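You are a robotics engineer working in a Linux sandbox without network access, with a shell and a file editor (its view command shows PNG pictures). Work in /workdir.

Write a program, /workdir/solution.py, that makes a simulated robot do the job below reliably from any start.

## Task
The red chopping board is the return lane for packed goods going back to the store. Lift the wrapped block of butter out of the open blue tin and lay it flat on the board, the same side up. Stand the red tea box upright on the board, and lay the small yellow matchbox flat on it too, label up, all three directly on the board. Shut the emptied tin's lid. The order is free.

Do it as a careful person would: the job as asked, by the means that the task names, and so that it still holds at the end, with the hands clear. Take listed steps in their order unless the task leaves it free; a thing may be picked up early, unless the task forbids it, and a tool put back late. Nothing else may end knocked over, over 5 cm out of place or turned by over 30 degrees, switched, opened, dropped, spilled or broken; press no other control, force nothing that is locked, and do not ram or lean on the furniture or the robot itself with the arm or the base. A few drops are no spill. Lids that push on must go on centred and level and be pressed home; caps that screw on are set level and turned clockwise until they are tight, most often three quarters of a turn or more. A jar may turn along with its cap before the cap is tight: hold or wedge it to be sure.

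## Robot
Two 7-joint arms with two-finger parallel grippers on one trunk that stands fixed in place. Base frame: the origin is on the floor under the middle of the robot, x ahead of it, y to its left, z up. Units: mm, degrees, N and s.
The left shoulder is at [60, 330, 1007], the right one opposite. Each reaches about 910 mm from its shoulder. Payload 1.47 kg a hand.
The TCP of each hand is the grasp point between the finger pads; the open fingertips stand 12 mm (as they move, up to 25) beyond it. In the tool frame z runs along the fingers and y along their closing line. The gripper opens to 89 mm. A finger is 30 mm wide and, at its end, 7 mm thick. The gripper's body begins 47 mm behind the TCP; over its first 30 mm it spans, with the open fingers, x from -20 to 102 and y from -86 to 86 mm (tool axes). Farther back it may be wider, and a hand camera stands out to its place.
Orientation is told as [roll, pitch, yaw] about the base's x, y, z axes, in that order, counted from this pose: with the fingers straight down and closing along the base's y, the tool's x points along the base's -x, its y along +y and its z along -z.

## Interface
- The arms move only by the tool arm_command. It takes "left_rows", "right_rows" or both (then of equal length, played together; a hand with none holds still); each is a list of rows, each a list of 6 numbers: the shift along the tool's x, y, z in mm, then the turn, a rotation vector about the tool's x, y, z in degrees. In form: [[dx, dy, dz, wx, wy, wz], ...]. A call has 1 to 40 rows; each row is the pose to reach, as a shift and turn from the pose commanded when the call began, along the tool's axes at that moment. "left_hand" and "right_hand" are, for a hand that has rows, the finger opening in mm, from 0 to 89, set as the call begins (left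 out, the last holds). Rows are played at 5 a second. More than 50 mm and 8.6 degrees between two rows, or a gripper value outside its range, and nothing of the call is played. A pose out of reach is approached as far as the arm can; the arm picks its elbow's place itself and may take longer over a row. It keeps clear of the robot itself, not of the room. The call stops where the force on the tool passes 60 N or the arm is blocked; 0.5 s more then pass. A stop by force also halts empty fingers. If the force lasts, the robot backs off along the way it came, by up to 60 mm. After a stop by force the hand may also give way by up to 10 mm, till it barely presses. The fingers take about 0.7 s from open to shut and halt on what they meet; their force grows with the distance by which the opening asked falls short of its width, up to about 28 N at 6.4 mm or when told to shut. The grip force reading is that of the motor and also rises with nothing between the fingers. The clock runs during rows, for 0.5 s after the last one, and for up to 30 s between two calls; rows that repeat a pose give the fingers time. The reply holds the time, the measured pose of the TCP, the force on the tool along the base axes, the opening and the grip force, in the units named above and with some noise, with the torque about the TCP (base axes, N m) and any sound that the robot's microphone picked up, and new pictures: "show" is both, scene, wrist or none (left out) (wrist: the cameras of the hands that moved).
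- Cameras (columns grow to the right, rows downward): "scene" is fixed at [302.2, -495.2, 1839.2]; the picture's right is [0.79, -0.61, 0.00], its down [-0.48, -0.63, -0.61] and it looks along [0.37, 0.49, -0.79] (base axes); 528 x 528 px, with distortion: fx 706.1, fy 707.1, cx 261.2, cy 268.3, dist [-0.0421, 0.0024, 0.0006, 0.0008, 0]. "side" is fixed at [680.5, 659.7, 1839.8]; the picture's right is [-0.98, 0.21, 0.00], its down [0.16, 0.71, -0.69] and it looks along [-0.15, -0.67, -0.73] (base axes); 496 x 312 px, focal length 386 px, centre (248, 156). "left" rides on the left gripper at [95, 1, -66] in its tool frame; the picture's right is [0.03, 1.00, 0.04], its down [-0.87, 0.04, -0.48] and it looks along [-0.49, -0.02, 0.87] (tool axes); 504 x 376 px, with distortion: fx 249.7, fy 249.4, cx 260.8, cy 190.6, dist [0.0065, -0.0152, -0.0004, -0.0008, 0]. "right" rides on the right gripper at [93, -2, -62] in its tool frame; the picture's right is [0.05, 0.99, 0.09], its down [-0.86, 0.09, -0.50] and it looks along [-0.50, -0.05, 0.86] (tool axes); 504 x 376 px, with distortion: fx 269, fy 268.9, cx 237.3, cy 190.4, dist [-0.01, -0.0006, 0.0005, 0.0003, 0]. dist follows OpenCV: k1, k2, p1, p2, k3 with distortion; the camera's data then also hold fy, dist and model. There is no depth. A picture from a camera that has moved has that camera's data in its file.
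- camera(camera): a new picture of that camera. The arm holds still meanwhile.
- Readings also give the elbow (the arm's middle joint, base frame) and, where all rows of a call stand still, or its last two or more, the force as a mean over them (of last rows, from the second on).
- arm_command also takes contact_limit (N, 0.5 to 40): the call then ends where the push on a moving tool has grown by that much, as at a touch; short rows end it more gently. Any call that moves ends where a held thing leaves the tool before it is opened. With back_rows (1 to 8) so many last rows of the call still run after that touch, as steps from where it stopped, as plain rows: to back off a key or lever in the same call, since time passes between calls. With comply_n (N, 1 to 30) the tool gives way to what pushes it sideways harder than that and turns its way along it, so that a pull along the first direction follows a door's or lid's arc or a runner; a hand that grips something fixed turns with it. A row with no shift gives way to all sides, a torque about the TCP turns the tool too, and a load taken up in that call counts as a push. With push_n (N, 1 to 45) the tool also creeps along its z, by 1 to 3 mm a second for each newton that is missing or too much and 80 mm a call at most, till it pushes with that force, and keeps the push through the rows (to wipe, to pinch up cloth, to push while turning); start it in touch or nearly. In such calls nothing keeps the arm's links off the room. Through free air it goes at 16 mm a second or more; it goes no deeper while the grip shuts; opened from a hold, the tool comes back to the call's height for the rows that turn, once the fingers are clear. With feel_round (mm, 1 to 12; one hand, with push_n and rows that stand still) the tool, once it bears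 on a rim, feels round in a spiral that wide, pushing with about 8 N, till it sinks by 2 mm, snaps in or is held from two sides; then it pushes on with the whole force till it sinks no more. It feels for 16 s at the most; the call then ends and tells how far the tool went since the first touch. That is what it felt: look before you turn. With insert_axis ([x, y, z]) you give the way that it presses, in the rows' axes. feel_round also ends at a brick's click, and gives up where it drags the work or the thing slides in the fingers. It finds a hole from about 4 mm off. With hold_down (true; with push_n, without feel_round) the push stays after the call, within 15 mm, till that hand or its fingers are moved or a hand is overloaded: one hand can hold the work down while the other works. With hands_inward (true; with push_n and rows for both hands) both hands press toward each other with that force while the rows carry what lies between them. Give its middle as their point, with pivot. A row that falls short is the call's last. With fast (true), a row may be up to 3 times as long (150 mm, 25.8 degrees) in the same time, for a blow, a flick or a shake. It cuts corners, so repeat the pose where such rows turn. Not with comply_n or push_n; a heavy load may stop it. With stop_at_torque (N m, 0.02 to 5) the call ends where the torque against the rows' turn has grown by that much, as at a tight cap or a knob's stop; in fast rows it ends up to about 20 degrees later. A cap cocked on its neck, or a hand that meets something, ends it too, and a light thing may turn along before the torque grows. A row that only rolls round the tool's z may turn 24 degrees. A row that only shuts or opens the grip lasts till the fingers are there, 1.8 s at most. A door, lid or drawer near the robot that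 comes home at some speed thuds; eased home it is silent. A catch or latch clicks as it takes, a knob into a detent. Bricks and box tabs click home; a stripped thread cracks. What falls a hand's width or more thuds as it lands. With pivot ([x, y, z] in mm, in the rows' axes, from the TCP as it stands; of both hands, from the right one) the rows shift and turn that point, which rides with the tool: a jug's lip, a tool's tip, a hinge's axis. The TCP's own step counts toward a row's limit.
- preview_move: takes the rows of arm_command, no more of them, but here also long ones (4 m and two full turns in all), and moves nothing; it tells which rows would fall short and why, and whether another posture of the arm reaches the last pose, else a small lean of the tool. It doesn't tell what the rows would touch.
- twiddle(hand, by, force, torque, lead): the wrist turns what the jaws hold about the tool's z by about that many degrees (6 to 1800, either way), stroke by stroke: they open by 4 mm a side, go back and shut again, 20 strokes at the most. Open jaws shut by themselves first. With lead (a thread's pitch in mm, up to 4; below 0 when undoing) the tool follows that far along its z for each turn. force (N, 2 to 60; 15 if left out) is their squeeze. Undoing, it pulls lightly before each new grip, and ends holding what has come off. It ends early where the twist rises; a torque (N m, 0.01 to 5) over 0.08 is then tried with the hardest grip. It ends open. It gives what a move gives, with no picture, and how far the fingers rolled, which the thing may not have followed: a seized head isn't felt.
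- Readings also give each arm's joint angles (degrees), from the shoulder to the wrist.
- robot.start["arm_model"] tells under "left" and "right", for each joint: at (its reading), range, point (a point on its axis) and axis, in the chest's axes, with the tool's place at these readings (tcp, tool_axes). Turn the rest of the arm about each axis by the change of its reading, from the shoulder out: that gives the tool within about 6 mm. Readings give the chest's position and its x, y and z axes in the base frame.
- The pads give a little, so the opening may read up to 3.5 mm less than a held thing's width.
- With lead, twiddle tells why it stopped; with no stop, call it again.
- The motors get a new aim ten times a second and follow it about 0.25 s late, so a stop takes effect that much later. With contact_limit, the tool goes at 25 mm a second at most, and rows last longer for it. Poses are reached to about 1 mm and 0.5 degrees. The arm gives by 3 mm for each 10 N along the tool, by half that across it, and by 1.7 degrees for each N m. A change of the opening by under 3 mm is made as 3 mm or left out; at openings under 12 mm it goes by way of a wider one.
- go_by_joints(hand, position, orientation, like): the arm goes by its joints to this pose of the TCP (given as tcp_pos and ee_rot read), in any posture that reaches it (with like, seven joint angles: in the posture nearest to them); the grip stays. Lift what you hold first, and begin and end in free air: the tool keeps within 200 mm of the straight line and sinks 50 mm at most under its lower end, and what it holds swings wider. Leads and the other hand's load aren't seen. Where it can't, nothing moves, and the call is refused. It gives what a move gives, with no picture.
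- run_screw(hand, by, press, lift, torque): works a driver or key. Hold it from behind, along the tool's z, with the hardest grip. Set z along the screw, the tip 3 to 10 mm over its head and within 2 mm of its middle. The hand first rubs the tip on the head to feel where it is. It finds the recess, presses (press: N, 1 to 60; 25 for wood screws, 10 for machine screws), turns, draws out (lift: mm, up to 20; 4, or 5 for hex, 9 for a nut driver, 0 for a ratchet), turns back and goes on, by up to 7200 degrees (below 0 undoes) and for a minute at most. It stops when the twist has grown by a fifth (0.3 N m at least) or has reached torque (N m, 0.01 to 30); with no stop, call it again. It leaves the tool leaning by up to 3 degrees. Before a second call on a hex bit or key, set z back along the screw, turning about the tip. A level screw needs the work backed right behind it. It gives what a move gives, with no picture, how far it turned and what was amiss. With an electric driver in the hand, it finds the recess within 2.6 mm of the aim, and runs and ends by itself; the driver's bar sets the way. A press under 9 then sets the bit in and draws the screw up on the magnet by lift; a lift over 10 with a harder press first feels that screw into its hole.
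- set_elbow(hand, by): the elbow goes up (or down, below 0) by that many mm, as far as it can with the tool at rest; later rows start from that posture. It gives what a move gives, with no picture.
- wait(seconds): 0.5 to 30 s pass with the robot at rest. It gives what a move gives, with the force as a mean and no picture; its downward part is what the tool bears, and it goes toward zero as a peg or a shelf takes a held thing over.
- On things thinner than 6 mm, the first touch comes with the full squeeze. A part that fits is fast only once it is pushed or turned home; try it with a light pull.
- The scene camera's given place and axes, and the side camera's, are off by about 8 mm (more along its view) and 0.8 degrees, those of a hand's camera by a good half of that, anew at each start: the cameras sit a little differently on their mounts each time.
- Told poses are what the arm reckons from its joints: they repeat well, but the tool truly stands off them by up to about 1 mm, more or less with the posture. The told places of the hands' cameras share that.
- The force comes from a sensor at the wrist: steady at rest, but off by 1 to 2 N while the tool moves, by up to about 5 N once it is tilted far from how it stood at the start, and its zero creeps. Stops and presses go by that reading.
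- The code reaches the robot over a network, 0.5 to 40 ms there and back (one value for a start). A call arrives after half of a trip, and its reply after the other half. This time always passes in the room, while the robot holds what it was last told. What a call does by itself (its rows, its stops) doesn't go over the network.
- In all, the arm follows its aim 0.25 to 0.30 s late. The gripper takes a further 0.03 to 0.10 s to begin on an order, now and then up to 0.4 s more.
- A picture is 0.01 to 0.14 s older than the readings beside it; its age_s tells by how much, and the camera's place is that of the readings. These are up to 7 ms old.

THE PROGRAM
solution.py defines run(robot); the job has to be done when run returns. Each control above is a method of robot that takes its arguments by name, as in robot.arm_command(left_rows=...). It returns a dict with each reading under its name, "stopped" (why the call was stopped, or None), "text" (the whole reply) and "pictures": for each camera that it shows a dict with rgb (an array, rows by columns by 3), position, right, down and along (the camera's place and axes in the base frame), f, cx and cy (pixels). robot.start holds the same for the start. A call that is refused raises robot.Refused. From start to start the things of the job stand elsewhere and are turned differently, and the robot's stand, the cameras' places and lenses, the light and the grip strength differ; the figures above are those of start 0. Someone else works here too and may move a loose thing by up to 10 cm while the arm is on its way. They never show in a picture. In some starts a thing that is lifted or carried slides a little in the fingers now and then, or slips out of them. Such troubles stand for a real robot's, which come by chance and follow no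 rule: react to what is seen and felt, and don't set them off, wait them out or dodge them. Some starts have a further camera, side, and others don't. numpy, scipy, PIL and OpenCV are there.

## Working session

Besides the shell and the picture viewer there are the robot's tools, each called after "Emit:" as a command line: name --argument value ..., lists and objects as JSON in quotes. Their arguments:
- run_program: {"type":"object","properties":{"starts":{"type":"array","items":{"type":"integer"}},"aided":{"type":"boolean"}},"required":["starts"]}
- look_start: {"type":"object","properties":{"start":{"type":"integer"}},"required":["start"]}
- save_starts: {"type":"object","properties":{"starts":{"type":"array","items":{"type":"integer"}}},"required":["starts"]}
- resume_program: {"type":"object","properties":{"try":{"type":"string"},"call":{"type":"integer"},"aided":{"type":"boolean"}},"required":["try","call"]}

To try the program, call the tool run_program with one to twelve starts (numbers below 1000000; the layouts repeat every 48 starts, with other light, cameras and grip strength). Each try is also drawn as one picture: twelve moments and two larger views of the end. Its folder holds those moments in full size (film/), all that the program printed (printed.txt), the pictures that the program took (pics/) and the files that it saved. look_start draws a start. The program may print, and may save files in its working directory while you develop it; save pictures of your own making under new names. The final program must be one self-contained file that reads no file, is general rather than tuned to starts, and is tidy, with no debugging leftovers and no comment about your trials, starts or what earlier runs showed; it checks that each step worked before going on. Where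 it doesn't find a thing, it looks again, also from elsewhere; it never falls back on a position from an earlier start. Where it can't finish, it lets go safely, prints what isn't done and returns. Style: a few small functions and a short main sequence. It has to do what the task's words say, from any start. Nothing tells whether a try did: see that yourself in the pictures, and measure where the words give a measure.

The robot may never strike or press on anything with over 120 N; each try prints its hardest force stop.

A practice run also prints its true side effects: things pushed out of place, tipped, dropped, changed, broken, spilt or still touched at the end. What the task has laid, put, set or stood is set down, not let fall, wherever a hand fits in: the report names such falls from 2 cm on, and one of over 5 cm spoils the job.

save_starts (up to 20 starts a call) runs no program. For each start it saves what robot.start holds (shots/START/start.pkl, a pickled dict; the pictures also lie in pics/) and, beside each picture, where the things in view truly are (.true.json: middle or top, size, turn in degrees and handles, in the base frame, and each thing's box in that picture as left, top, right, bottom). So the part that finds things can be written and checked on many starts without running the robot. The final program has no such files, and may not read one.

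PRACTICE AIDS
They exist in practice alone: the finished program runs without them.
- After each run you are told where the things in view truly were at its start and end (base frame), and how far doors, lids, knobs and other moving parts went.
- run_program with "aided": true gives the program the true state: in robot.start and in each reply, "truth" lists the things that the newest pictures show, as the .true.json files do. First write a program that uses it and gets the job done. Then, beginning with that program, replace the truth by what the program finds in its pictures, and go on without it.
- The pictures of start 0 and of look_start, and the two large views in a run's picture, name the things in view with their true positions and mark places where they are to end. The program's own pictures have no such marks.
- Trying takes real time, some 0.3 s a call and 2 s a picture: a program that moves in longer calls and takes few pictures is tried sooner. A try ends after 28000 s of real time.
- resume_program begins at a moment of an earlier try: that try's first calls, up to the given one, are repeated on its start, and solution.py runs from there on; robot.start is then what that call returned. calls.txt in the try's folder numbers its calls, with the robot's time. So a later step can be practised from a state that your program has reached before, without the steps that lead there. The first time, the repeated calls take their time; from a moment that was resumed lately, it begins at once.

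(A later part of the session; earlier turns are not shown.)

```bash
cd /workdir && ls -la . src dev && cat src/a_geo.py
```

```text
.:
total 52
drwxr-xr-x  8 agent agent  4096 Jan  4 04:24 .
drwxr-xr-x 22 root  root   4096 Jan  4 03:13 ..
drwxr-xr-x  2 agent agent  4096 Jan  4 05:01 dev
drwxr-xr-x  2 agent agent  4096 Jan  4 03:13 pics
drwxr-xr-x 32 agent agent  4096 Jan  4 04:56 runs
drwxr-xr-x 38 agent agent  4096 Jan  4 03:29 shots
-rw-r--r--  1 agent agent 18624 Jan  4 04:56 solution.py
drwxr-xr-x  2 agent agent  4096 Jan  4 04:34 src
drwxr-xr-x  3 agent agent  4096 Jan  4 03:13 start0

dev:
total 15372
drwxr-xr-x 2 agent agent    4096 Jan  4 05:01 .
drwxr-xr-x 8 agent agent    4096 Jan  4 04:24 ..
-rw-r--r-- 1 agent agent 2604806 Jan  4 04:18 a.png
-rw-r--r-- 1 agent agent    1724 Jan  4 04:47 aid.py
-rw-r--r-- 1 agent agent    1336 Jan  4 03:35 cam.py
-rw-r--r-- 1 agent agent    1240 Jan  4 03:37 e1.py
-rw-r--r-- 1 agent agent    1439 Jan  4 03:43 e2.py
-rw-r--r-- 1 agent agent    1784 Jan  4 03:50 e3.py
-rw-r--r-- 1 agent agent    1701 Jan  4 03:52 e4.py
-rw-r--r-- 1 agent agent    2436 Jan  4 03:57 e5.py
-rw-r--r-- 1 agent agent    2584 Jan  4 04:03 e6.py
-rw-r--r-- 1 agent agent     931 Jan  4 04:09 e7.py
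-rw-r--r-- 1 agent agent    3514 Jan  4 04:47 e8.py
-rw-r--r-- 1 agent agent     541 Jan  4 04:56 e9.py
-rw-r--r-- 1 agent agent     862 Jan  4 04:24 g1.py
-rw-r--r-- 1 agent agent    1418 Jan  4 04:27 g2.py
-rw-r--r-- 1 agent agent     967 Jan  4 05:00 g3.py
-rw-r--r-- 1 agent agent    5170 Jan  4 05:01 g4.py
-rw-r--r-- 1 agent agent    3091 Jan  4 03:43 lib.py
-rw-r--r-- 1 agent agent 4348522 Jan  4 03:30 m0.png
-rw-r--r-- 1 agent agent 4325943 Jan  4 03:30 m1.png
-rw-r--r-- 1 agent agent 4351023 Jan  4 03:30 m2.png
-rw-r--r-- 1 agent agent     824 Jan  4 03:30 mont.py
-rwxr-xr-x 1 agent agent      91 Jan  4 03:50 out.sh
-rw-r--r-- 1 agent agent     262 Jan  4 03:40 show.py
-rw-r--r-- 1 agent agent    1309 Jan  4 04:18 stats.py
-rw-r--r-- 1 agent agent     277 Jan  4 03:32 truth.py
-rw-r--r-- 1 agent agent     688 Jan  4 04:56 w0.py

src:
total 28
drwxr-xr-x 2 agent agent 4096 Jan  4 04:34 .
drwxr-xr-x 8 agent agent 4096 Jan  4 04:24 ..
-rw-r--r-- 1 agent agent 6067 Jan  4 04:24 a_geo.py
-rw-r--r-- 1 agent agent 6533 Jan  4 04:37 c_arm.py
-rw-r--r-- 1 agent agent 3071 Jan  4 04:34 e_tin.py
"""Lays the butter, the tea box and the matchbox on the chopping board and shuts the tin.

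Things are boxes of known size, found by fitting their outlines to pictures. A pose of a hand is
[x, y, z, roll, pitch, heading]: the heading points to the side that carries the camera, and with a
positive pitch the fingers point that way too. Units are mm, degrees and N.
"""
from dataclasses import dataclass, replace
from functools import lru_cache
from itertools import product

import cv2
import numpy as np
from scipy.spatial.transform import Rotation

SIZES = {"board": (240, 360, 12), "tin": (130, 150, 100), "tea box": (140, 70, 120),
         "matchbox": (55, 38, 16), "butter": (100, 55, 36), "cup": (86, 86, 95)}
GRIPS = {"tea box": 67, "matchbox": 35, "butter": 49}  # openings that hold without crushing
WALL, FLOOR = 3, 4  # thickness of the tin's walls and of its bottom
SHELF = 420  # free height under the shelf
OPEN = 89
UP = np.array([0, 0, 1.0])
CORNERS = np.array(list(product((-0.5, 0.5), repeat=3)))
EDGES = np.array([(i, i + bit) for bit in (4, 2, 1) for i in range(8) if not i & bit])
rng = np.random.default_rng(0)


class Trouble(Exception):
    """A step did not go as planned."""


# ---------------------------------------------------------------- geometry

def wrap(angle, period=360):
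    return (angle + period / 2) % period - period / 2


def direction(angle):
    angle = np.radians(angle)
    return np.stack([np.cos(angle), np.sin(angle), 0 * angle], -1)


def bearing(vector):
    return np.degrees(np.arctan2(vector[..., 1], vector[..., 0]))


def rotation(roll, pitch, yaw):
    angles = np.stack(np.broadcast_arrays(roll, pitch, yaw), -1).astype(float)
    turn = Rotation.from_euler("xyz", angles.reshape(-1, 3), degrees=True)
    return turn.as_matrix().reshape(angles.shape + (3,))


def tool_axes(pose):
    return rotation(-pose[..., 3], -pose[..., 4], pose[..., 5]) * [1, -1, -1]


def make_pose(position, roll, pitch, heading):
    return np.stack(np.broadcast_arrays(*np.moveaxis(position, -1, 0), roll, pitch, heading), -1)


def shifted(pose, shift):
    return pose + np.concatenate([shift, 0 * shift], -1)


def trace(points, spacing):
    """Points along a polyline, at most that far apart."""
    points = np.array(points, float)
    return np.concatenate([np.linspace(a, b, int(np.linalg.norm(b - a) / spacing) + 2)
                           for a, b in zip(points, points[1:])])


@dataclass
class Box:
    """A box, or an array of boxes. Pitch raises its -x end; a hollow one has only side walls."""
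    centre: np.ndarray
    yaw: float
    size: tuple
    pitch: float = 0
    hollow: bool = False

    @property
    def axes(self):
        return rotation(0, self.pitch, self.yaw)

    @property
    def top(self):
        return self.centre[..., 2] + self.size[2] / 2

    def point(self, x, y, z=0):
        local = np.stack(np.broadcast_arrays(x, y, z), -1)
        return self.centre + (self.axes @ local[..., None])[..., 0]

    def local(self, points):
        return (points - self.centre) @ self.axes

    def corners(self):
        return self.centre[..., None, :] + (CORNERS * self.size) @ self.axes.swapaxes(-1, -2)

    def edge_points(self):
        ends = self.corners()[..., EDGES, :]
        points = np.linspace(ends[..., 0, :], ends[..., 1, :], 7, axis=-2)
        return points.reshape(points.shape[:-3] + (-1, 3))

    def distance(self, points):
        x, y, z = np.moveaxis(np.abs(self.local(points)) - np.divide(self.size, 2), -1, 0)
        side = np.maximum(x, y)
        if self.hollow:
            side = np.maximum(side, 0.7 * (x + y) + 4)  # the corners are rounded
            side = np.abs(side + WALL / 2) - WALL / 2
        return np.maximum(side, z)


def lid_point(tin, angle, radius, side=0, above=0):
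    """A point at that radius from the hinge and that far above the outside of the lid."""
    hinge = Box(tin.point(tin.size[0] / 2, 0, tin.size[2] / 2 + 2), tin.yaw, (0, 0, 0), angle)
    return hinge.point(-radius, side, above + 2)


def lid_box(tin, angle):
    return Box(lid_point(tin, angle, tin.size[0] / 2, above=-2), tin.yaw, (*tin.size[:2], 4), angle)


def linkage(opening):
    """Angle of the finger links, and how far the fingertips stand beyond the TCP."""
    swing = np.arcsin((opening / 2 - 9) / 55)
    return swing, 55 * np.cos(swing) - 30


@lru_cache(None)
def hand_shape(opening):
    """Points on the edges of the fingers, palm, camera and wrist, in tool axes."""
    swing, tip = linkage(opening)
    y = opening / 2
    knuckle = (7, 35 + 54 * np.sin(swing + 0.41), 54 * np.cos(swing + 0.41) - 91)
    both_sides = [
        trace([(15, 13, -76), (15.5, y, tip - 45), (15.5, y, tip), (0, y, tip), (0, y + 7, tip),
               (15.5, y + 7, tip), (15.5, y + 7, tip - 10), (15.5, y + 11.5, tip - 14),
               (15.5, y + 11.5, tip - 42), (13, y + 33, tip - 61), knuckle, (7, 45, -97)], 5),
        trace([(20, 0, -47), (20, 50, -47), (0, 50, -47)], 6),
        trace([(20, 50, -47), (28, 50, -100), (27, 27, -150)], 20),
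        trace([(45, 0, -150), (45, 0, -290), (32, 32, -290), (32, 32, -150), (0, 45, -150),
               (0, 45, -290)], 50)]
    one_side = [trace([(35, 14, -100), (68, 14, -74), (89, 14, -63), (105, 14, -85), (35, 14, -125)], 12),
                trace([(-33, 15, -78), (-57, 15, -78), (-57, 15, -115)], 15)]
    half = np.concatenate(both_sides + [part * [-1, 1, 1] for part in both_sides] + one_side)
    return np.unique(np.concatenate([half, half * [1, -1, 1]]), axis=0)


def clearance(poses, shape, obstacles):
    """For each pose, the least distance from a shape in tool axes to the obstacles."""
    points = poses[..., None, :3] + shape @ tool_axes(poses).swapaxes(-1, -2)
    return np.min([box.distance(points).min(-1) for box in obstacles], axis=0)


def tips_at(point, roll, pitch, heading, opening):
    """The pose that puts the point midway between the fingertips there."""
    pose = make_pose(point, roll, pitch, heading)
    return shifted(pose, -linkage(opening)[1] * tool_axes(pose)[..., 2])
```

```bash
cd /workdir && cat src/c_arm.py src/e_tin.py
```

```text
# ---------------------------------------------------------------- arms

def steps(way, speed=35):
    """Poses, one for each row, along a list of waypoints. Going down is slow, to keep any knock soft."""
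    poses = []
    for a, b in zip(way, way[1:]):
        count = max(np.linalg.norm((b - a)[:3]) / speed, (a[2] - b[2]) / 9, np.abs(b - a)[3:].sum() / 7)
        poses.extend(np.linspace(a, b, int(count) + 2)[1:])
    return np.array(poses)


class Arm:
    def __init__(self, world, name):
        self.world, self.robot, self.name = world, world.robot, name
        self.side = 1 if name == "left" else -1
        self.shoulder = np.array([60, 330 * self.side, 1007])
        self.opening = OPEN
        self.load = None  # points on the held thing, in tool axes
        self.camera_shift = np.zeros(3)

    def read(self, key):
        return np.array(self.world.readings[f"{self.name}_{key}"])

    @property
    def pose(self):
        """The measured pose, its heading counted the way the last joint is wound."""
        pose = np.r_[self.read("tcp_pos"), self.read("ee_rot") + [0, 0, 180]]
        wound = bearing(self.wrist(pose)) + self.side * self.read("joint angles")[6]
        pose[5] = wound + wrap(pose[5] - wound)
        return pose

    def wrist(self, poses):
        return poses[..., :3] - 247 * tool_axes(poses)[..., 2] - self.shoulder

    def unwound(self, poses):
        """The same poses with the heading that keeps the last joint within its range."""
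        outward = bearing(self.wrist(poses))
        return np.concatenate([poses[..., :5], (outward + wrap(poses[..., 5] - outward))[..., None]], -1)

    def slack(self, poses):
        """How far (mm or degrees) the poses lie within the arm's limits."""
        wrist = self.wrist(poses)
        along = (wrist * tool_axes(poses)[..., 2]).sum(-1)
        across = np.sqrt((wrist ** 2).sum(-1) - along ** 2) - 76
        return np.min([642 - np.hypot(along, across), np.hypot(wrist[..., 0], wrist[..., 1]) - 150,
                       178 - abs(poses[..., 5] - bearing(wrist))], axis=0)

    def command(self, poses, **options):
        here = self.pose
        axes = tool_axes(here)
        turns = Rotation.from_matrix(axes.T @ tool_axes(poses)).as_rotvec(degrees=True)
        options[f"{self.name}_rows"] = np.c_[(poses[:, :3] - here[:3]) @ axes, turns].tolist()
        self.world.readings = self.robot.arm_command(**options)
        return self.world.readings["stopped"]

    def move(self, *way, speed=35, **options):
        """Goes through the waypoints, and raises Trouble if the hand does not get there."""
        here = self.pose
        way = np.array(way) + [0, 0, 0, 0, 0, 360 * np.round((here[5] - way[0][5]) / 360) * options.pop("near", True)]
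        poses = steps([here, *way], speed)
        for first in range(0, len(poses), 24):
            part = poses[first:first + 24]
            stopped = self.command(part, **options)
            miss = self.pose - part[-1]
            if stopped or np.linalg.norm(miss[:3]) > 10 or abs(wrap(miss[3:])).max() > 5:
                raise Trouble(stopped or f"the {self.name} hand did not reach its pose")

    def feel(self, goal, limit=3, speed=5):
        """Goes straight to the goal but stops at a touch. Returns the distance that was left."""
        for _ in range(6):
            here = self.pose
            poses = steps([here, np.r_[goal[:5], here[5] + wrap(goal[5] - here[5])]], speed)
            stopped = self.command(poses[:40], contact_limit=limit)
            went = np.linalg.norm((self.pose - here)[:3])
            if stopped and went < 1.5 or not stopped and len(poses) <= 40:
                break
        return np.linalg.norm((self.pose - goal)[:3])

    def grip(self, opening):
        self.opening = opening
        self.command(np.array([self.pose] * 5), **{f"{self.name}_hand": opening})
        return self.read("grip_width")

    def rise(self, height, speed=15):
        self.move(shifted(self.pose, UP * height), speed=speed)

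    def travel(self, goal, obstacles, low=False):
        """Goes to the goal by the shortest of many ways that is in reach and clear of the obstacles."""
        start, goal = self.pose, self.unwound(goal)
        shape = hand_shape(self.opening)
        if self.load is not None:
            shape = np.r_[shape, self.load]
        obstacles = obstacles + [arm.body() for arm in self.world.arms if arm is not self]
        ends = np.array([start, goal])
        room = min(20, clearance(ends, shape, obstacles).min() - 1)
        slack = min(0, self.slack(ends).min() - 1)
        spread = np.linspace(0, 1, 600)[:, None, None]
        vias = start + (goal - start) * (np.array([[0], [1]]) + spread * rng.uniform(0, 0.5, (600, 2, 1)) * [[1], [-1]])
        vias += spread * rng.uniform([-220, -180, 0, 0, 0, 0], [60, 180, 260, 0, 0, 0], (600, 2, 6))
        if not low and np.linalg.norm((goal - start)[:2]) > 120:
            vias[..., 2] = np.maximum(vias[..., 2], self.world.counter + 200)
        ways = [np.array([start, *pair, goal]) for pair in vias]
        for way in sorted(ways, key=lambda way: np.linalg.norm(np.diff(way[:, :3], axis=0), axis=1).sum()):
            poses = steps(way, 15)
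            if self.slack(poses).min() > slack and clearance(poses, shape, obstacles).min() > room:
                return self.move(*way[1:], speed=20 if low else 35, near=False)
        raise Trouble(f"no clear way for the {self.name} hand")

    def park(self):
        self.travel(np.array([430, 350 * self.side, 1215, 0, 45, -15 * self.side]), self.world.obstacles())
        if self.opening != OPEN:
            self.grip(OPEN)

    def body(self):
        """A box round the hand, for the other arm to keep clear of."""
        pose = self.pose
        return Box(pose[:3] + tool_axes(pose) @ [25, 0, -135], pose[5], (170, 180, 330), -pose[4])

    def look(self):
        return View(self.robot.camera(camera=self.name)["pictures"][self.name], self)


def approach(arm, grasps, opening, obstacles, margin, cost=0):
    """Of candidate ways (an array of ways by poses), the cheapest that is in reach and clear."""
    ways = grasps + (arm.unwound(grasps[:, :1]) - grasps[:, :1])
    slack = arm.slack(ways).min(1)
    for index in np.argsort(cost - np.minimum(slack, 30)):
        if slack[index] > 0 and clearance(steps(ways[index][[0, *range(len(ways[index]))]], 10), hand_shape(opening), obstacles).min() > margin:
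            return ways[index]
    raise Trouble(f"the {arm.name} hand has no room or reach")

# ---------------------------------------------------------------- the tin

def grid(*values):
    return np.array(list(product(*values)), float).T


def with_hover(poses, height):
    return np.stack([shifted(poses, UP * height), poses], 1)


def inspect_tin(world, arm):
    """Looks straight down into the tin, and updates the tin, its lid and the butter."""
    for _ in range(3):
        tin = world.things["tin"]
        arm.travel(make_pose(tin.point(-70, 0, 120), 0, 30, tin.yaw), world.obstacles())
        if arm.opening != OPEN:
            arm.grip(OPEN)
        world.update("tin", [arm.look()])
        if np.linalg.norm(world.things["tin"].centre - tin.centre) < 25:
            return world.things["tin"]
    raise Trouble("the tin does not stay in its place")


def pull_tin(world, arm):
    """Pinches a side wall and draws the tin out from under the shelf, into reach of an upright hand."""
    tin = inspect_tin(world, arm)
    length = max(70, np.linalg.norm((tin.centre - arm.shoulder)[:2]) - 610)
    side, x, pitch, turn = grid((-1, 1), (-25, -10, 5), (25, 35, 45), (0, -15, 15, -30, 30))
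    pinch = make_pose(tin.point(x, side * (tin.size[1] - WALL) / 2, tin.size[2] / 2 - 3), 0, pitch, tin.yaw)
    pull = -length * direction(tin.yaw + turn)
    moved = Box(tin.centre + pull + UP * 3, tin.yaw, tin.size)
    room = np.min([box.distance(moved.edge_points()).min(1) for box in world.obstacles("counter", "tin", "lid", "butter")], 0)
    ways = with_hover(pinch, 55)
    way = approach(arm, ways, 30, world.obstacles(), 4, abs(turn) / 3 + abs(x + 10) / 5 - 5 * np.minimum(room, 15))
    pull = pull[np.argmin(np.abs(ways[:, 1, :5] - way[1, :5]).sum(1) + abs(turn) / 3e3 - 5e-3 * np.minimum(room, 15))]
    arm.travel(way[0], world.obstacles())
    arm.grip(30)
    if arm.feel(way[1]) > 4:
        raise Trouble("the hand did not get over the tin's wall")
    arm.grip(0)
    arm.move(shifted(arm.pose, pull), speed=8)
    arm.grip(30)
    arm.rise(55)
    for name in ("tin", "lid", "butter"):
        world.things[name].centre = world.things[name].centre + pull


def sweep_lid(world, arm, angles, radius, above):
    """Leads the outer fingertip of a hand that leans over the tin along the lid's arc."""
    tin = world.things["tin"]
    side = np.sign(wrap(bearing(tin.centre - arm.shoulder) - tin.yaw)) or 1
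    tips = np.array([lid_point(tin, *place[:2], 35 * side, place[2]) for place in zip(angles, radius, above)])
    poses = tips_at(tips, 35 * side, 0, tin.yaw + 90 * side, 60)
    poses = shifted(poses, -30 * side * tool_axes(poses)[..., 1])
    arm.travel(shifted(poses[0], -50 * tool_axes(poses[0])[:, 2]), world.obstacles())
    arm.grip(60)
    if arm.feel(poses[0]) > 5:
        raise Trouble("the hand met the edge of the lid")
    arm.move(*poses[1:], speed=8)


def open_lid(world, arm):
    angle = world.things["lid"].pitch
    sweep_lid(world, arm, (angle, 101), (105, 105), (-25, -10))
    world.things["lid"] = lid_box(world.things["tin"], 101)
    arm.move(shifted(arm.pose, -40 * direction(world.things["tin"].yaw)))
```

```bash
cd /workdir && cat dev/aid.py dev/w0.py dev/e8.py dev/g4.py
```

```text
# ======== practice aid: truth instead of vision, logging
import pickle
np.set_printoptions(precision=1,suppress=True,linewidth=200)
class Spy:
    def __init__(s,robot): s.r=robot; s.start=robot.start; s.Refused=robot.Refused; s.K={}; s.log=[]; s.last=robot.start; s.note(robot.start,'start')
    def note(s,r,n):
        for t in r.get('truth',[]) or []: s.K[t['name']]=t
        for c,p in (r.get('pictures') or {}).items(): s.log.append((n,c,p,r.get('truth'),{k:v for k,v in s.last.items() if k.startswith(('left_','right_'))}))
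        if r.get('heard'): print('   heard',r['heard'])
    def __getattr__(s,n):
        def f(**kw):
            r=getattr(s.r,n)(**kw); s.note(r,n)
            if 'left_tcp_pos' in r: s.last=r
            return r
        return f
    def fresh(s):
        for c in ('scene','side','right','left'):
            tr=s.r.camera(camera=c).get('truth',[]) or []
            for t in tr: s.K[t['name']]=t
            if {'butter','pantry tin lid'}<={t['name'] for t in tr}: return
        print('stale')
    def box(s,name):
        if name in('tin','lid'):
            L=s.K['pantry tin lid']; yaw=float(bearing(np.array(L['axis']))-90); tin=Box(np.array(L['pivot'])-65*direction(yaw)-52*UP,yaw,SIZES['tin'],hollow=True)
            return tin if name=='tin' else lid_box(tin,L['now'])
        t=s.K.get({'board':'chopping board','cup':'mate cup'}.get(name,name))
        if t is None: return None
        return Box(np.array(t['centre'],float),wrap(t['yaw'],180),SIZES[name])
    def rel(s,tag=''):
        tin,b=s.box('tin'),s.box('butter')
        print(tag,'butter',tin.local(b.centre)[:2],'%.0f'%wrap(b.yaw-tin.yaw,180),'tin',tin.centre[:2],'%.0f'%tin.yaw,'lid %.0f'%s.box('lid').pitch)
class View:
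    def __init__(s,*a): pass
class World:
    def __init__(s,robot):
        s.robot=robot; s.readings=robot.start; s.things={n:robot.box(n) for n in ('board','tin','lid','butter','tea box','matchbox')}; s.counter=s.things['board'].centre[2]-6
    def update(s,name,views):
        if name=='tin':
            for n in ('tin','lid','butter'): s.things[n]=s.robot.box(n)
        else: s.things[name]=s.robot.box(name)
    def obstacles(s,*without):
        b=s.things['board']
        all_=dict(s.things,counter=Box(UP*(s.counter-500),0,(4000,4000,1000)),shelf=Box(b.point(260,0,SHELF+294),b.yaw,(600,1400,600)))
        return [v for k,v in all_.items() if k not in without]

class View:
    def __init__(s,*a): pass
class World:
    def __init__(s,robot):
        s.robot=robot; s.readings=robot.start; s.things={n:robot.box(n) for n in ('board','tin','lid','butter','tea box','matchbox')}; s.counter=s.things['board'].centre[2]-6
    def update(s,name,views):
        if name=='tin':
            for n in ('tin','lid','butter'): s.things[n]=s.robot.box(n)
        else: s.things[name]=s.robot.box(name)
    def obstacles(s,*without):
        b=s.things['board']
        all_=dict(s.things,counter=Box(UP*(s.counter-500),0,(4000,4000,1000)),shelf=Box(b.point(260,0,SHELF+294),b.yaw,(600,1400,600)))
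        return [v for k,v in all_.items() if k not in without]

def drag(w,arm,N,share,twist,wig,W=40):
    tin,b=w.things['tin'],w.things['butter']; psi=wrap(b.yaw-tin.yaw,180); turn=(np.copysign(40,psi)-psi)*twist
    if twist==.5: turn=np.copysign(20,turn)
    h,al=grid(range(0,360,10),(0,))
    goal=b.centre+(tin.centre-b.centre)*share
    if share==.5: goal=b.centre+(tin.centre-b.centre)/np.hypot(*(tin.centre-b.centre)[:2]+.01)*10
    a=tips_at(b.point(al,0,18),0,0,h,W); e=tips_at(np.r_[goal[:2],b.top]+0*a[:,:3],0,0,h+turn,W)
    ways=np.stack([shifted(a,UP*85),a,e,shifted(e,UP*85)],1)
    way=approach(arm,ways,W,w.obstacles('butter'),2.5,abs(np.sin(np.radians(h-b.yaw)))*-5)
    arm.travel(way[0],w.obstacles()); arm.grip(W)
    left=arm.feel(shifted(way[1],-UP*6),limit=2.5)
    arm.command(np.array([arm.pose]*4),push_n=N)
    n=36 if wig else 12
    P=np.linspace(way[1],way[2],n+1)[1:]; P[:,2]=arm.pose[2]; ph=np.linspace(0,6*np.pi,n+1)[1:]; r=wig*np.minimum(1,3*np.abs(np.sin(ph/6)))
    P[:,0]+=r*np.cos(ph); P[:,1]+=r*np.sin(ph)
    st=arm.command(P,push_n=N); F=arm.read('ft_force'); T=arm.read('wrist_torque')[2]
    arm.rise(85); w.robot.fresh(); w.update('tin',0); t2,b2=w.things['tin'],w.things['butter']
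    print('asked %.0fmm %.0fdeg: rel %.0fmm %.0fdeg tin %.0fmm %.0fdeg F %.1f/%.1f T %.2f'%(np.hypot(*(goal-b.centre)[:2]),turn,np.hypot(*(t2.local(b2.centre)-tin.local(b.centre))[:2]),wrap(b2.yaw-t2.yaw-psi,180),np.hypot(*(t2.centre-tin.centre)[:2]),t2.yaw-tin.yaw,np.hypot(*F[:2]),F[2],T),st or '')
def lift(w,arm):
    tin,b=w.things['tin'],w.things['butter']
    al,ac,t,fl=grid((-8,-4,0,4,8),(-3,0,3),(-12,-6,0,6,12),(0,180))
    P=tips_at(b.point(al,ac,18-14),0,0,b.yaw+fl+t,70)
    way=approach(arm,with_hover(P,85),70,w.obstacles(),2.5,abs(al)+abs(ac)+abs(t)/3)
    arm.travel(way[0],w.obstacles()); arm.grip(70); left=arm.feel(way[1]); print('left %.1f'%left,arm.grip(49),arm.read('gripper_force'))
    arm.rise(125); p=arm.pose; p[:2]+=(direction(tin.yaw+90)*200-direction(tin.yaw)*60)[:2]
    if w.things['tea box'].distance(p[:3]-UP*100)<110: p=arm.pose; p[:2]+=(direction(tin.yaw-90)*180-direction(tin.yaw)*40)[:2]
    arm.move(p,speed=20); arm.feel(shifted(p,-UP*140)); arm.grip(70); arm.rise(100)
def run(robot):
    robot=Spy(robot); w=World(robot); arms=w.arms=[Arm(w,'left'),Arm(w,'right')]
    for a in arms: a.park()
    arm=min(arms,key=lambda a:np.linalg.norm(w.things['tin'].centre-a.shoulder))
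    tea=w.things['tea box']
    try:
        if tea.distance(w.things['tin'].point(-160,np.array([-60,0,60]))).min()>25: pull_tin(w,arm)
        robot.fresh(); w.update('tin',0); robot.rel('pulled')
        if w.things['lid'].pitch<96: open_lid(w,arm); robot.fresh(); w.update('tin',0)
        drag(w,arm,7,.5,0,0); drag(w,arm,10,0,.5,0); drag(w,arm,7,1,1,4); robot.rel('end')
        lift(w,arm)
    except Trouble as e: print('trouble',e)
import time,sys
exec(open('/workdir/src/a_geo.py').read())
np.set_printoptions(precision=1,suppress=True,linewidth=200)
GYRATION=54; PITCH=float(sys.argv[1]); DEPTH=int(sys.argv[2])
def slide(state, points, step, friction):
    turn = np.exp(1j * state[:, 2])
    local = (points - (state[:, 0] + 1j * state[:, 1])[:, None]) / turn[:, None]
    depths = np.stack([SIZES["butter"][0] / 2 - abs(local.real), SIZES["butter"][1] / 2 - abs(local.imag)])
    each, deepest = np.arange(len(state)), depths.min(0).argmax(1)
    lever, depths = local[each, deepest], depths[:, each, deepest]
    normal = -np.where(depths[0] < depths[1], np.sign(lever.real), 1j * np.sign(lever.imag)) + 1e-9
    depth, lever = np.maximum(depths.min(0), 0), lever / normal / GYRATION
    across, along = -lever.imag, lever.real
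    drag = (step / turn / normal).imag
    ratio = np.clip(((1 + across ** 2) * drag - across * along * depth) / np.maximum((1 + along ** 2) * depth - across * along * drag, 1e-6), -friction, friction)
    force = depth / np.maximum(1 + across * (across + along * ratio), 0.5)
    shift = force * (1 + 1j * ratio) * normal * turn
    return state + np.stack([shift.real, shift.imag, force * (across + along * ratio) / GYRATION], -1)
def jam(state):
    cos, sin = abs(np.cos(state[..., 2])), abs(np.sin(state[..., 2]))
    extent = np.stack([cos, sin], -1) * SIZES["butter"][0] + np.stack([sin, cos], -1) * SIZES["butter"][1]
    return (abs(state[..., :2]) + extent / 2 - np.divide(SIZES["tin"][:2], 2) + WALL).max(-1)
def tipshape(w): return np.array([(x, side * (w / 2 + y), linkage(w)[1]-3) for x in (-15.5,-5,5,15.5) for y in (0, 7) for side in (1, -1)])
tin=Box(np.array([0,0,50.]),0,SIZES['tin'],hollow=True); lid=lid_box(tin,99)
def library():
    out=[]
    for w in (0,46):
        sh=hand_shape(w); sh=sh[sh[:,2]<tipshape(w)[0,2]-20]
        for h in range(0,360,10):
            if abs(wrap(h-10))>168: continue
            n=900; roll=rng.uniform(-30,30,n) if w==0 else rng.uniform(-15,15,n); pitch=rng.uniform(-PITCH,PITCH,n)*(w==0)
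            p=np.c_[rng.uniform(-55,55,n),rng.uniform(-65,65,n),33-8*abs(np.sin(np.radians(pitch)))]
            P=tips_at(p,roll,pitch,h,w); s=rng.choice((-1,1),n)
            P=shifted(P,(s*(w/2+3.5)*(w>0))[:,None]*tool_axes(P)[...,1])
            ok=clearance(P,sh[::4],[tin,lid])>2.5; P,p,s=P[ok],p[ok],s[ok]
            if len(P)==0: continue
            ok=clearance(P,hand_shape(w),[tin,lid])>2.5; P,p,s=P[ok],p[ok],s[ok]
            if len(P)<2: continue
            i,j=rng.integers(0,len(P),(2,1500)); d=np.linalg.norm(p[i]-p[j],axis=1); k=(d>12)&(d<60)&((s[i]==s[j])|(w==0)); i,j=i[k][:150],j[k][:150]
            W=np.stack([P[i],P[j]],1); W=W[clearance(W.mean(1),sh,[tin,lid])>2.5]
            pts=W[...,None,:3]+tipshape(w)@tool_axes(W).swapaxes(-1,-2)
            out+=[(w,a,b) for a,b in zip(W,pts@[1,1j,0])]
    return [np.array(x) for x in zip(*out)]
t=time.time(); OP,WAYS,TIPS=library(); print(len(OP),(OP>0).sum(),time.time()-t)
def outcomes(st,friction=0.5,idx=None,n=20):
    if idx is None:
        loc=(TIPS[:,0]-st[0]-1j*st[1])/np.exp(1j*st[2]); gap=np.maximum(abs(loc.real)-50,abs(loc.imag)-27.5).min(1); idx=np.flatnonzero((gap>3)&(gap<25))
    S=np.tile(st,(len(idx),1)); a,b=TIPS[idx,0],TIPS[idx,1]; out=[]
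    for k in range(1,n+1):
        S=slide(S,a+(b-a)*k/n,(b-a).mean(1)/n,friction); out.append(S)
    out=np.stack(out,1); ok=np.maximum.accumulate(jam(out),1)<max(1,jam(st))
    return idx,out,ok
def perp(s): return ((s[...,0]+1j*s[...,1])/np.exp(1j*s[...,2])).imag
def awk(s):
    ang=abs(wrap(np.degrees(s[...,2]),180)); return np.hypot(perp(s)/12,(ang-38)/26)
def shaped(s):
    ang=abs(wrap(np.degrees(s[...,2]),180)); return np.hypot(perp(s)/25,(ang-38)/20)+np.maximum(s[...,0]-8,0)/25
def plan(st,depth):
    idx,out,ok=outcomes(st)
    c=np.where(ok,awk(out),99); i,k=np.unravel_index(c.argmin(),c.shape)
    if depth==1 or c.min()<0.6:
        if c.min()>0.6 and DEPTH==1: c=np.where(ok,shaped(out),99); i,k=np.unravel_index(c.argmin(),c.shape)
        return c.min(),idx[i],k
    c2=np.where(ok,shaped(out),99).ravel(); order=np.argsort(c2)[:int(ok.sum())]; flat=out.reshape(-1,3)[order]
    _,first=np.unique(np.round((flat-st)/[12,12,.17]),axis=0,return_index=True); best=(c.min()+0.15*0,idx[i],k)
    for f in np.sort(first)[:10]:
        if np.abs((flat[f]-st)/[6,6,.08]).max()<1: continue
        i,k=np.unravel_index(order[f],c.shape); v=max(plan(flat[f],depth-1)[0],.4)+0.15
        if v<best[0]: best=(v,idx[i],k)
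    return best
cases=[(0,-10,62),(-3,-16,1),(-13,1,89),(5,-13,-7),(-16,2,-72),(-1,14,-7),(7,14,-65),(6,-22,-2),(12,17,80),(19,0,90),(19,15,88),(-19,5,89),(1,-1,1),(8,-15,-78),(0,0,90),(10,28,0),(-16,7,71),(-3,15,-58),(0,11,-76),(-5,-16,-36)]
tot=0
for x,y,a in cases:
    st=np.array([x,y,np.radians(a)]); o=[]; t=time.time()
    for it in range(9):
        if awk(st)<0.9: break
        v,i,k=plan(st,DEPTH); _,out,ok=outcomes(st,rng.uniform(.2,.9),np.array([i])); st=out[0,min(k,max(ok[0].sum()-1,0))]
        o.append('w%d %.1f'%(OP[i],awk(st)))
    tot+=len(o); print((x,y,a),*o,np.r_[st[:2],np.degrees(st[2])],'%.0fs'%(time.time()-t))
print(tot)
```

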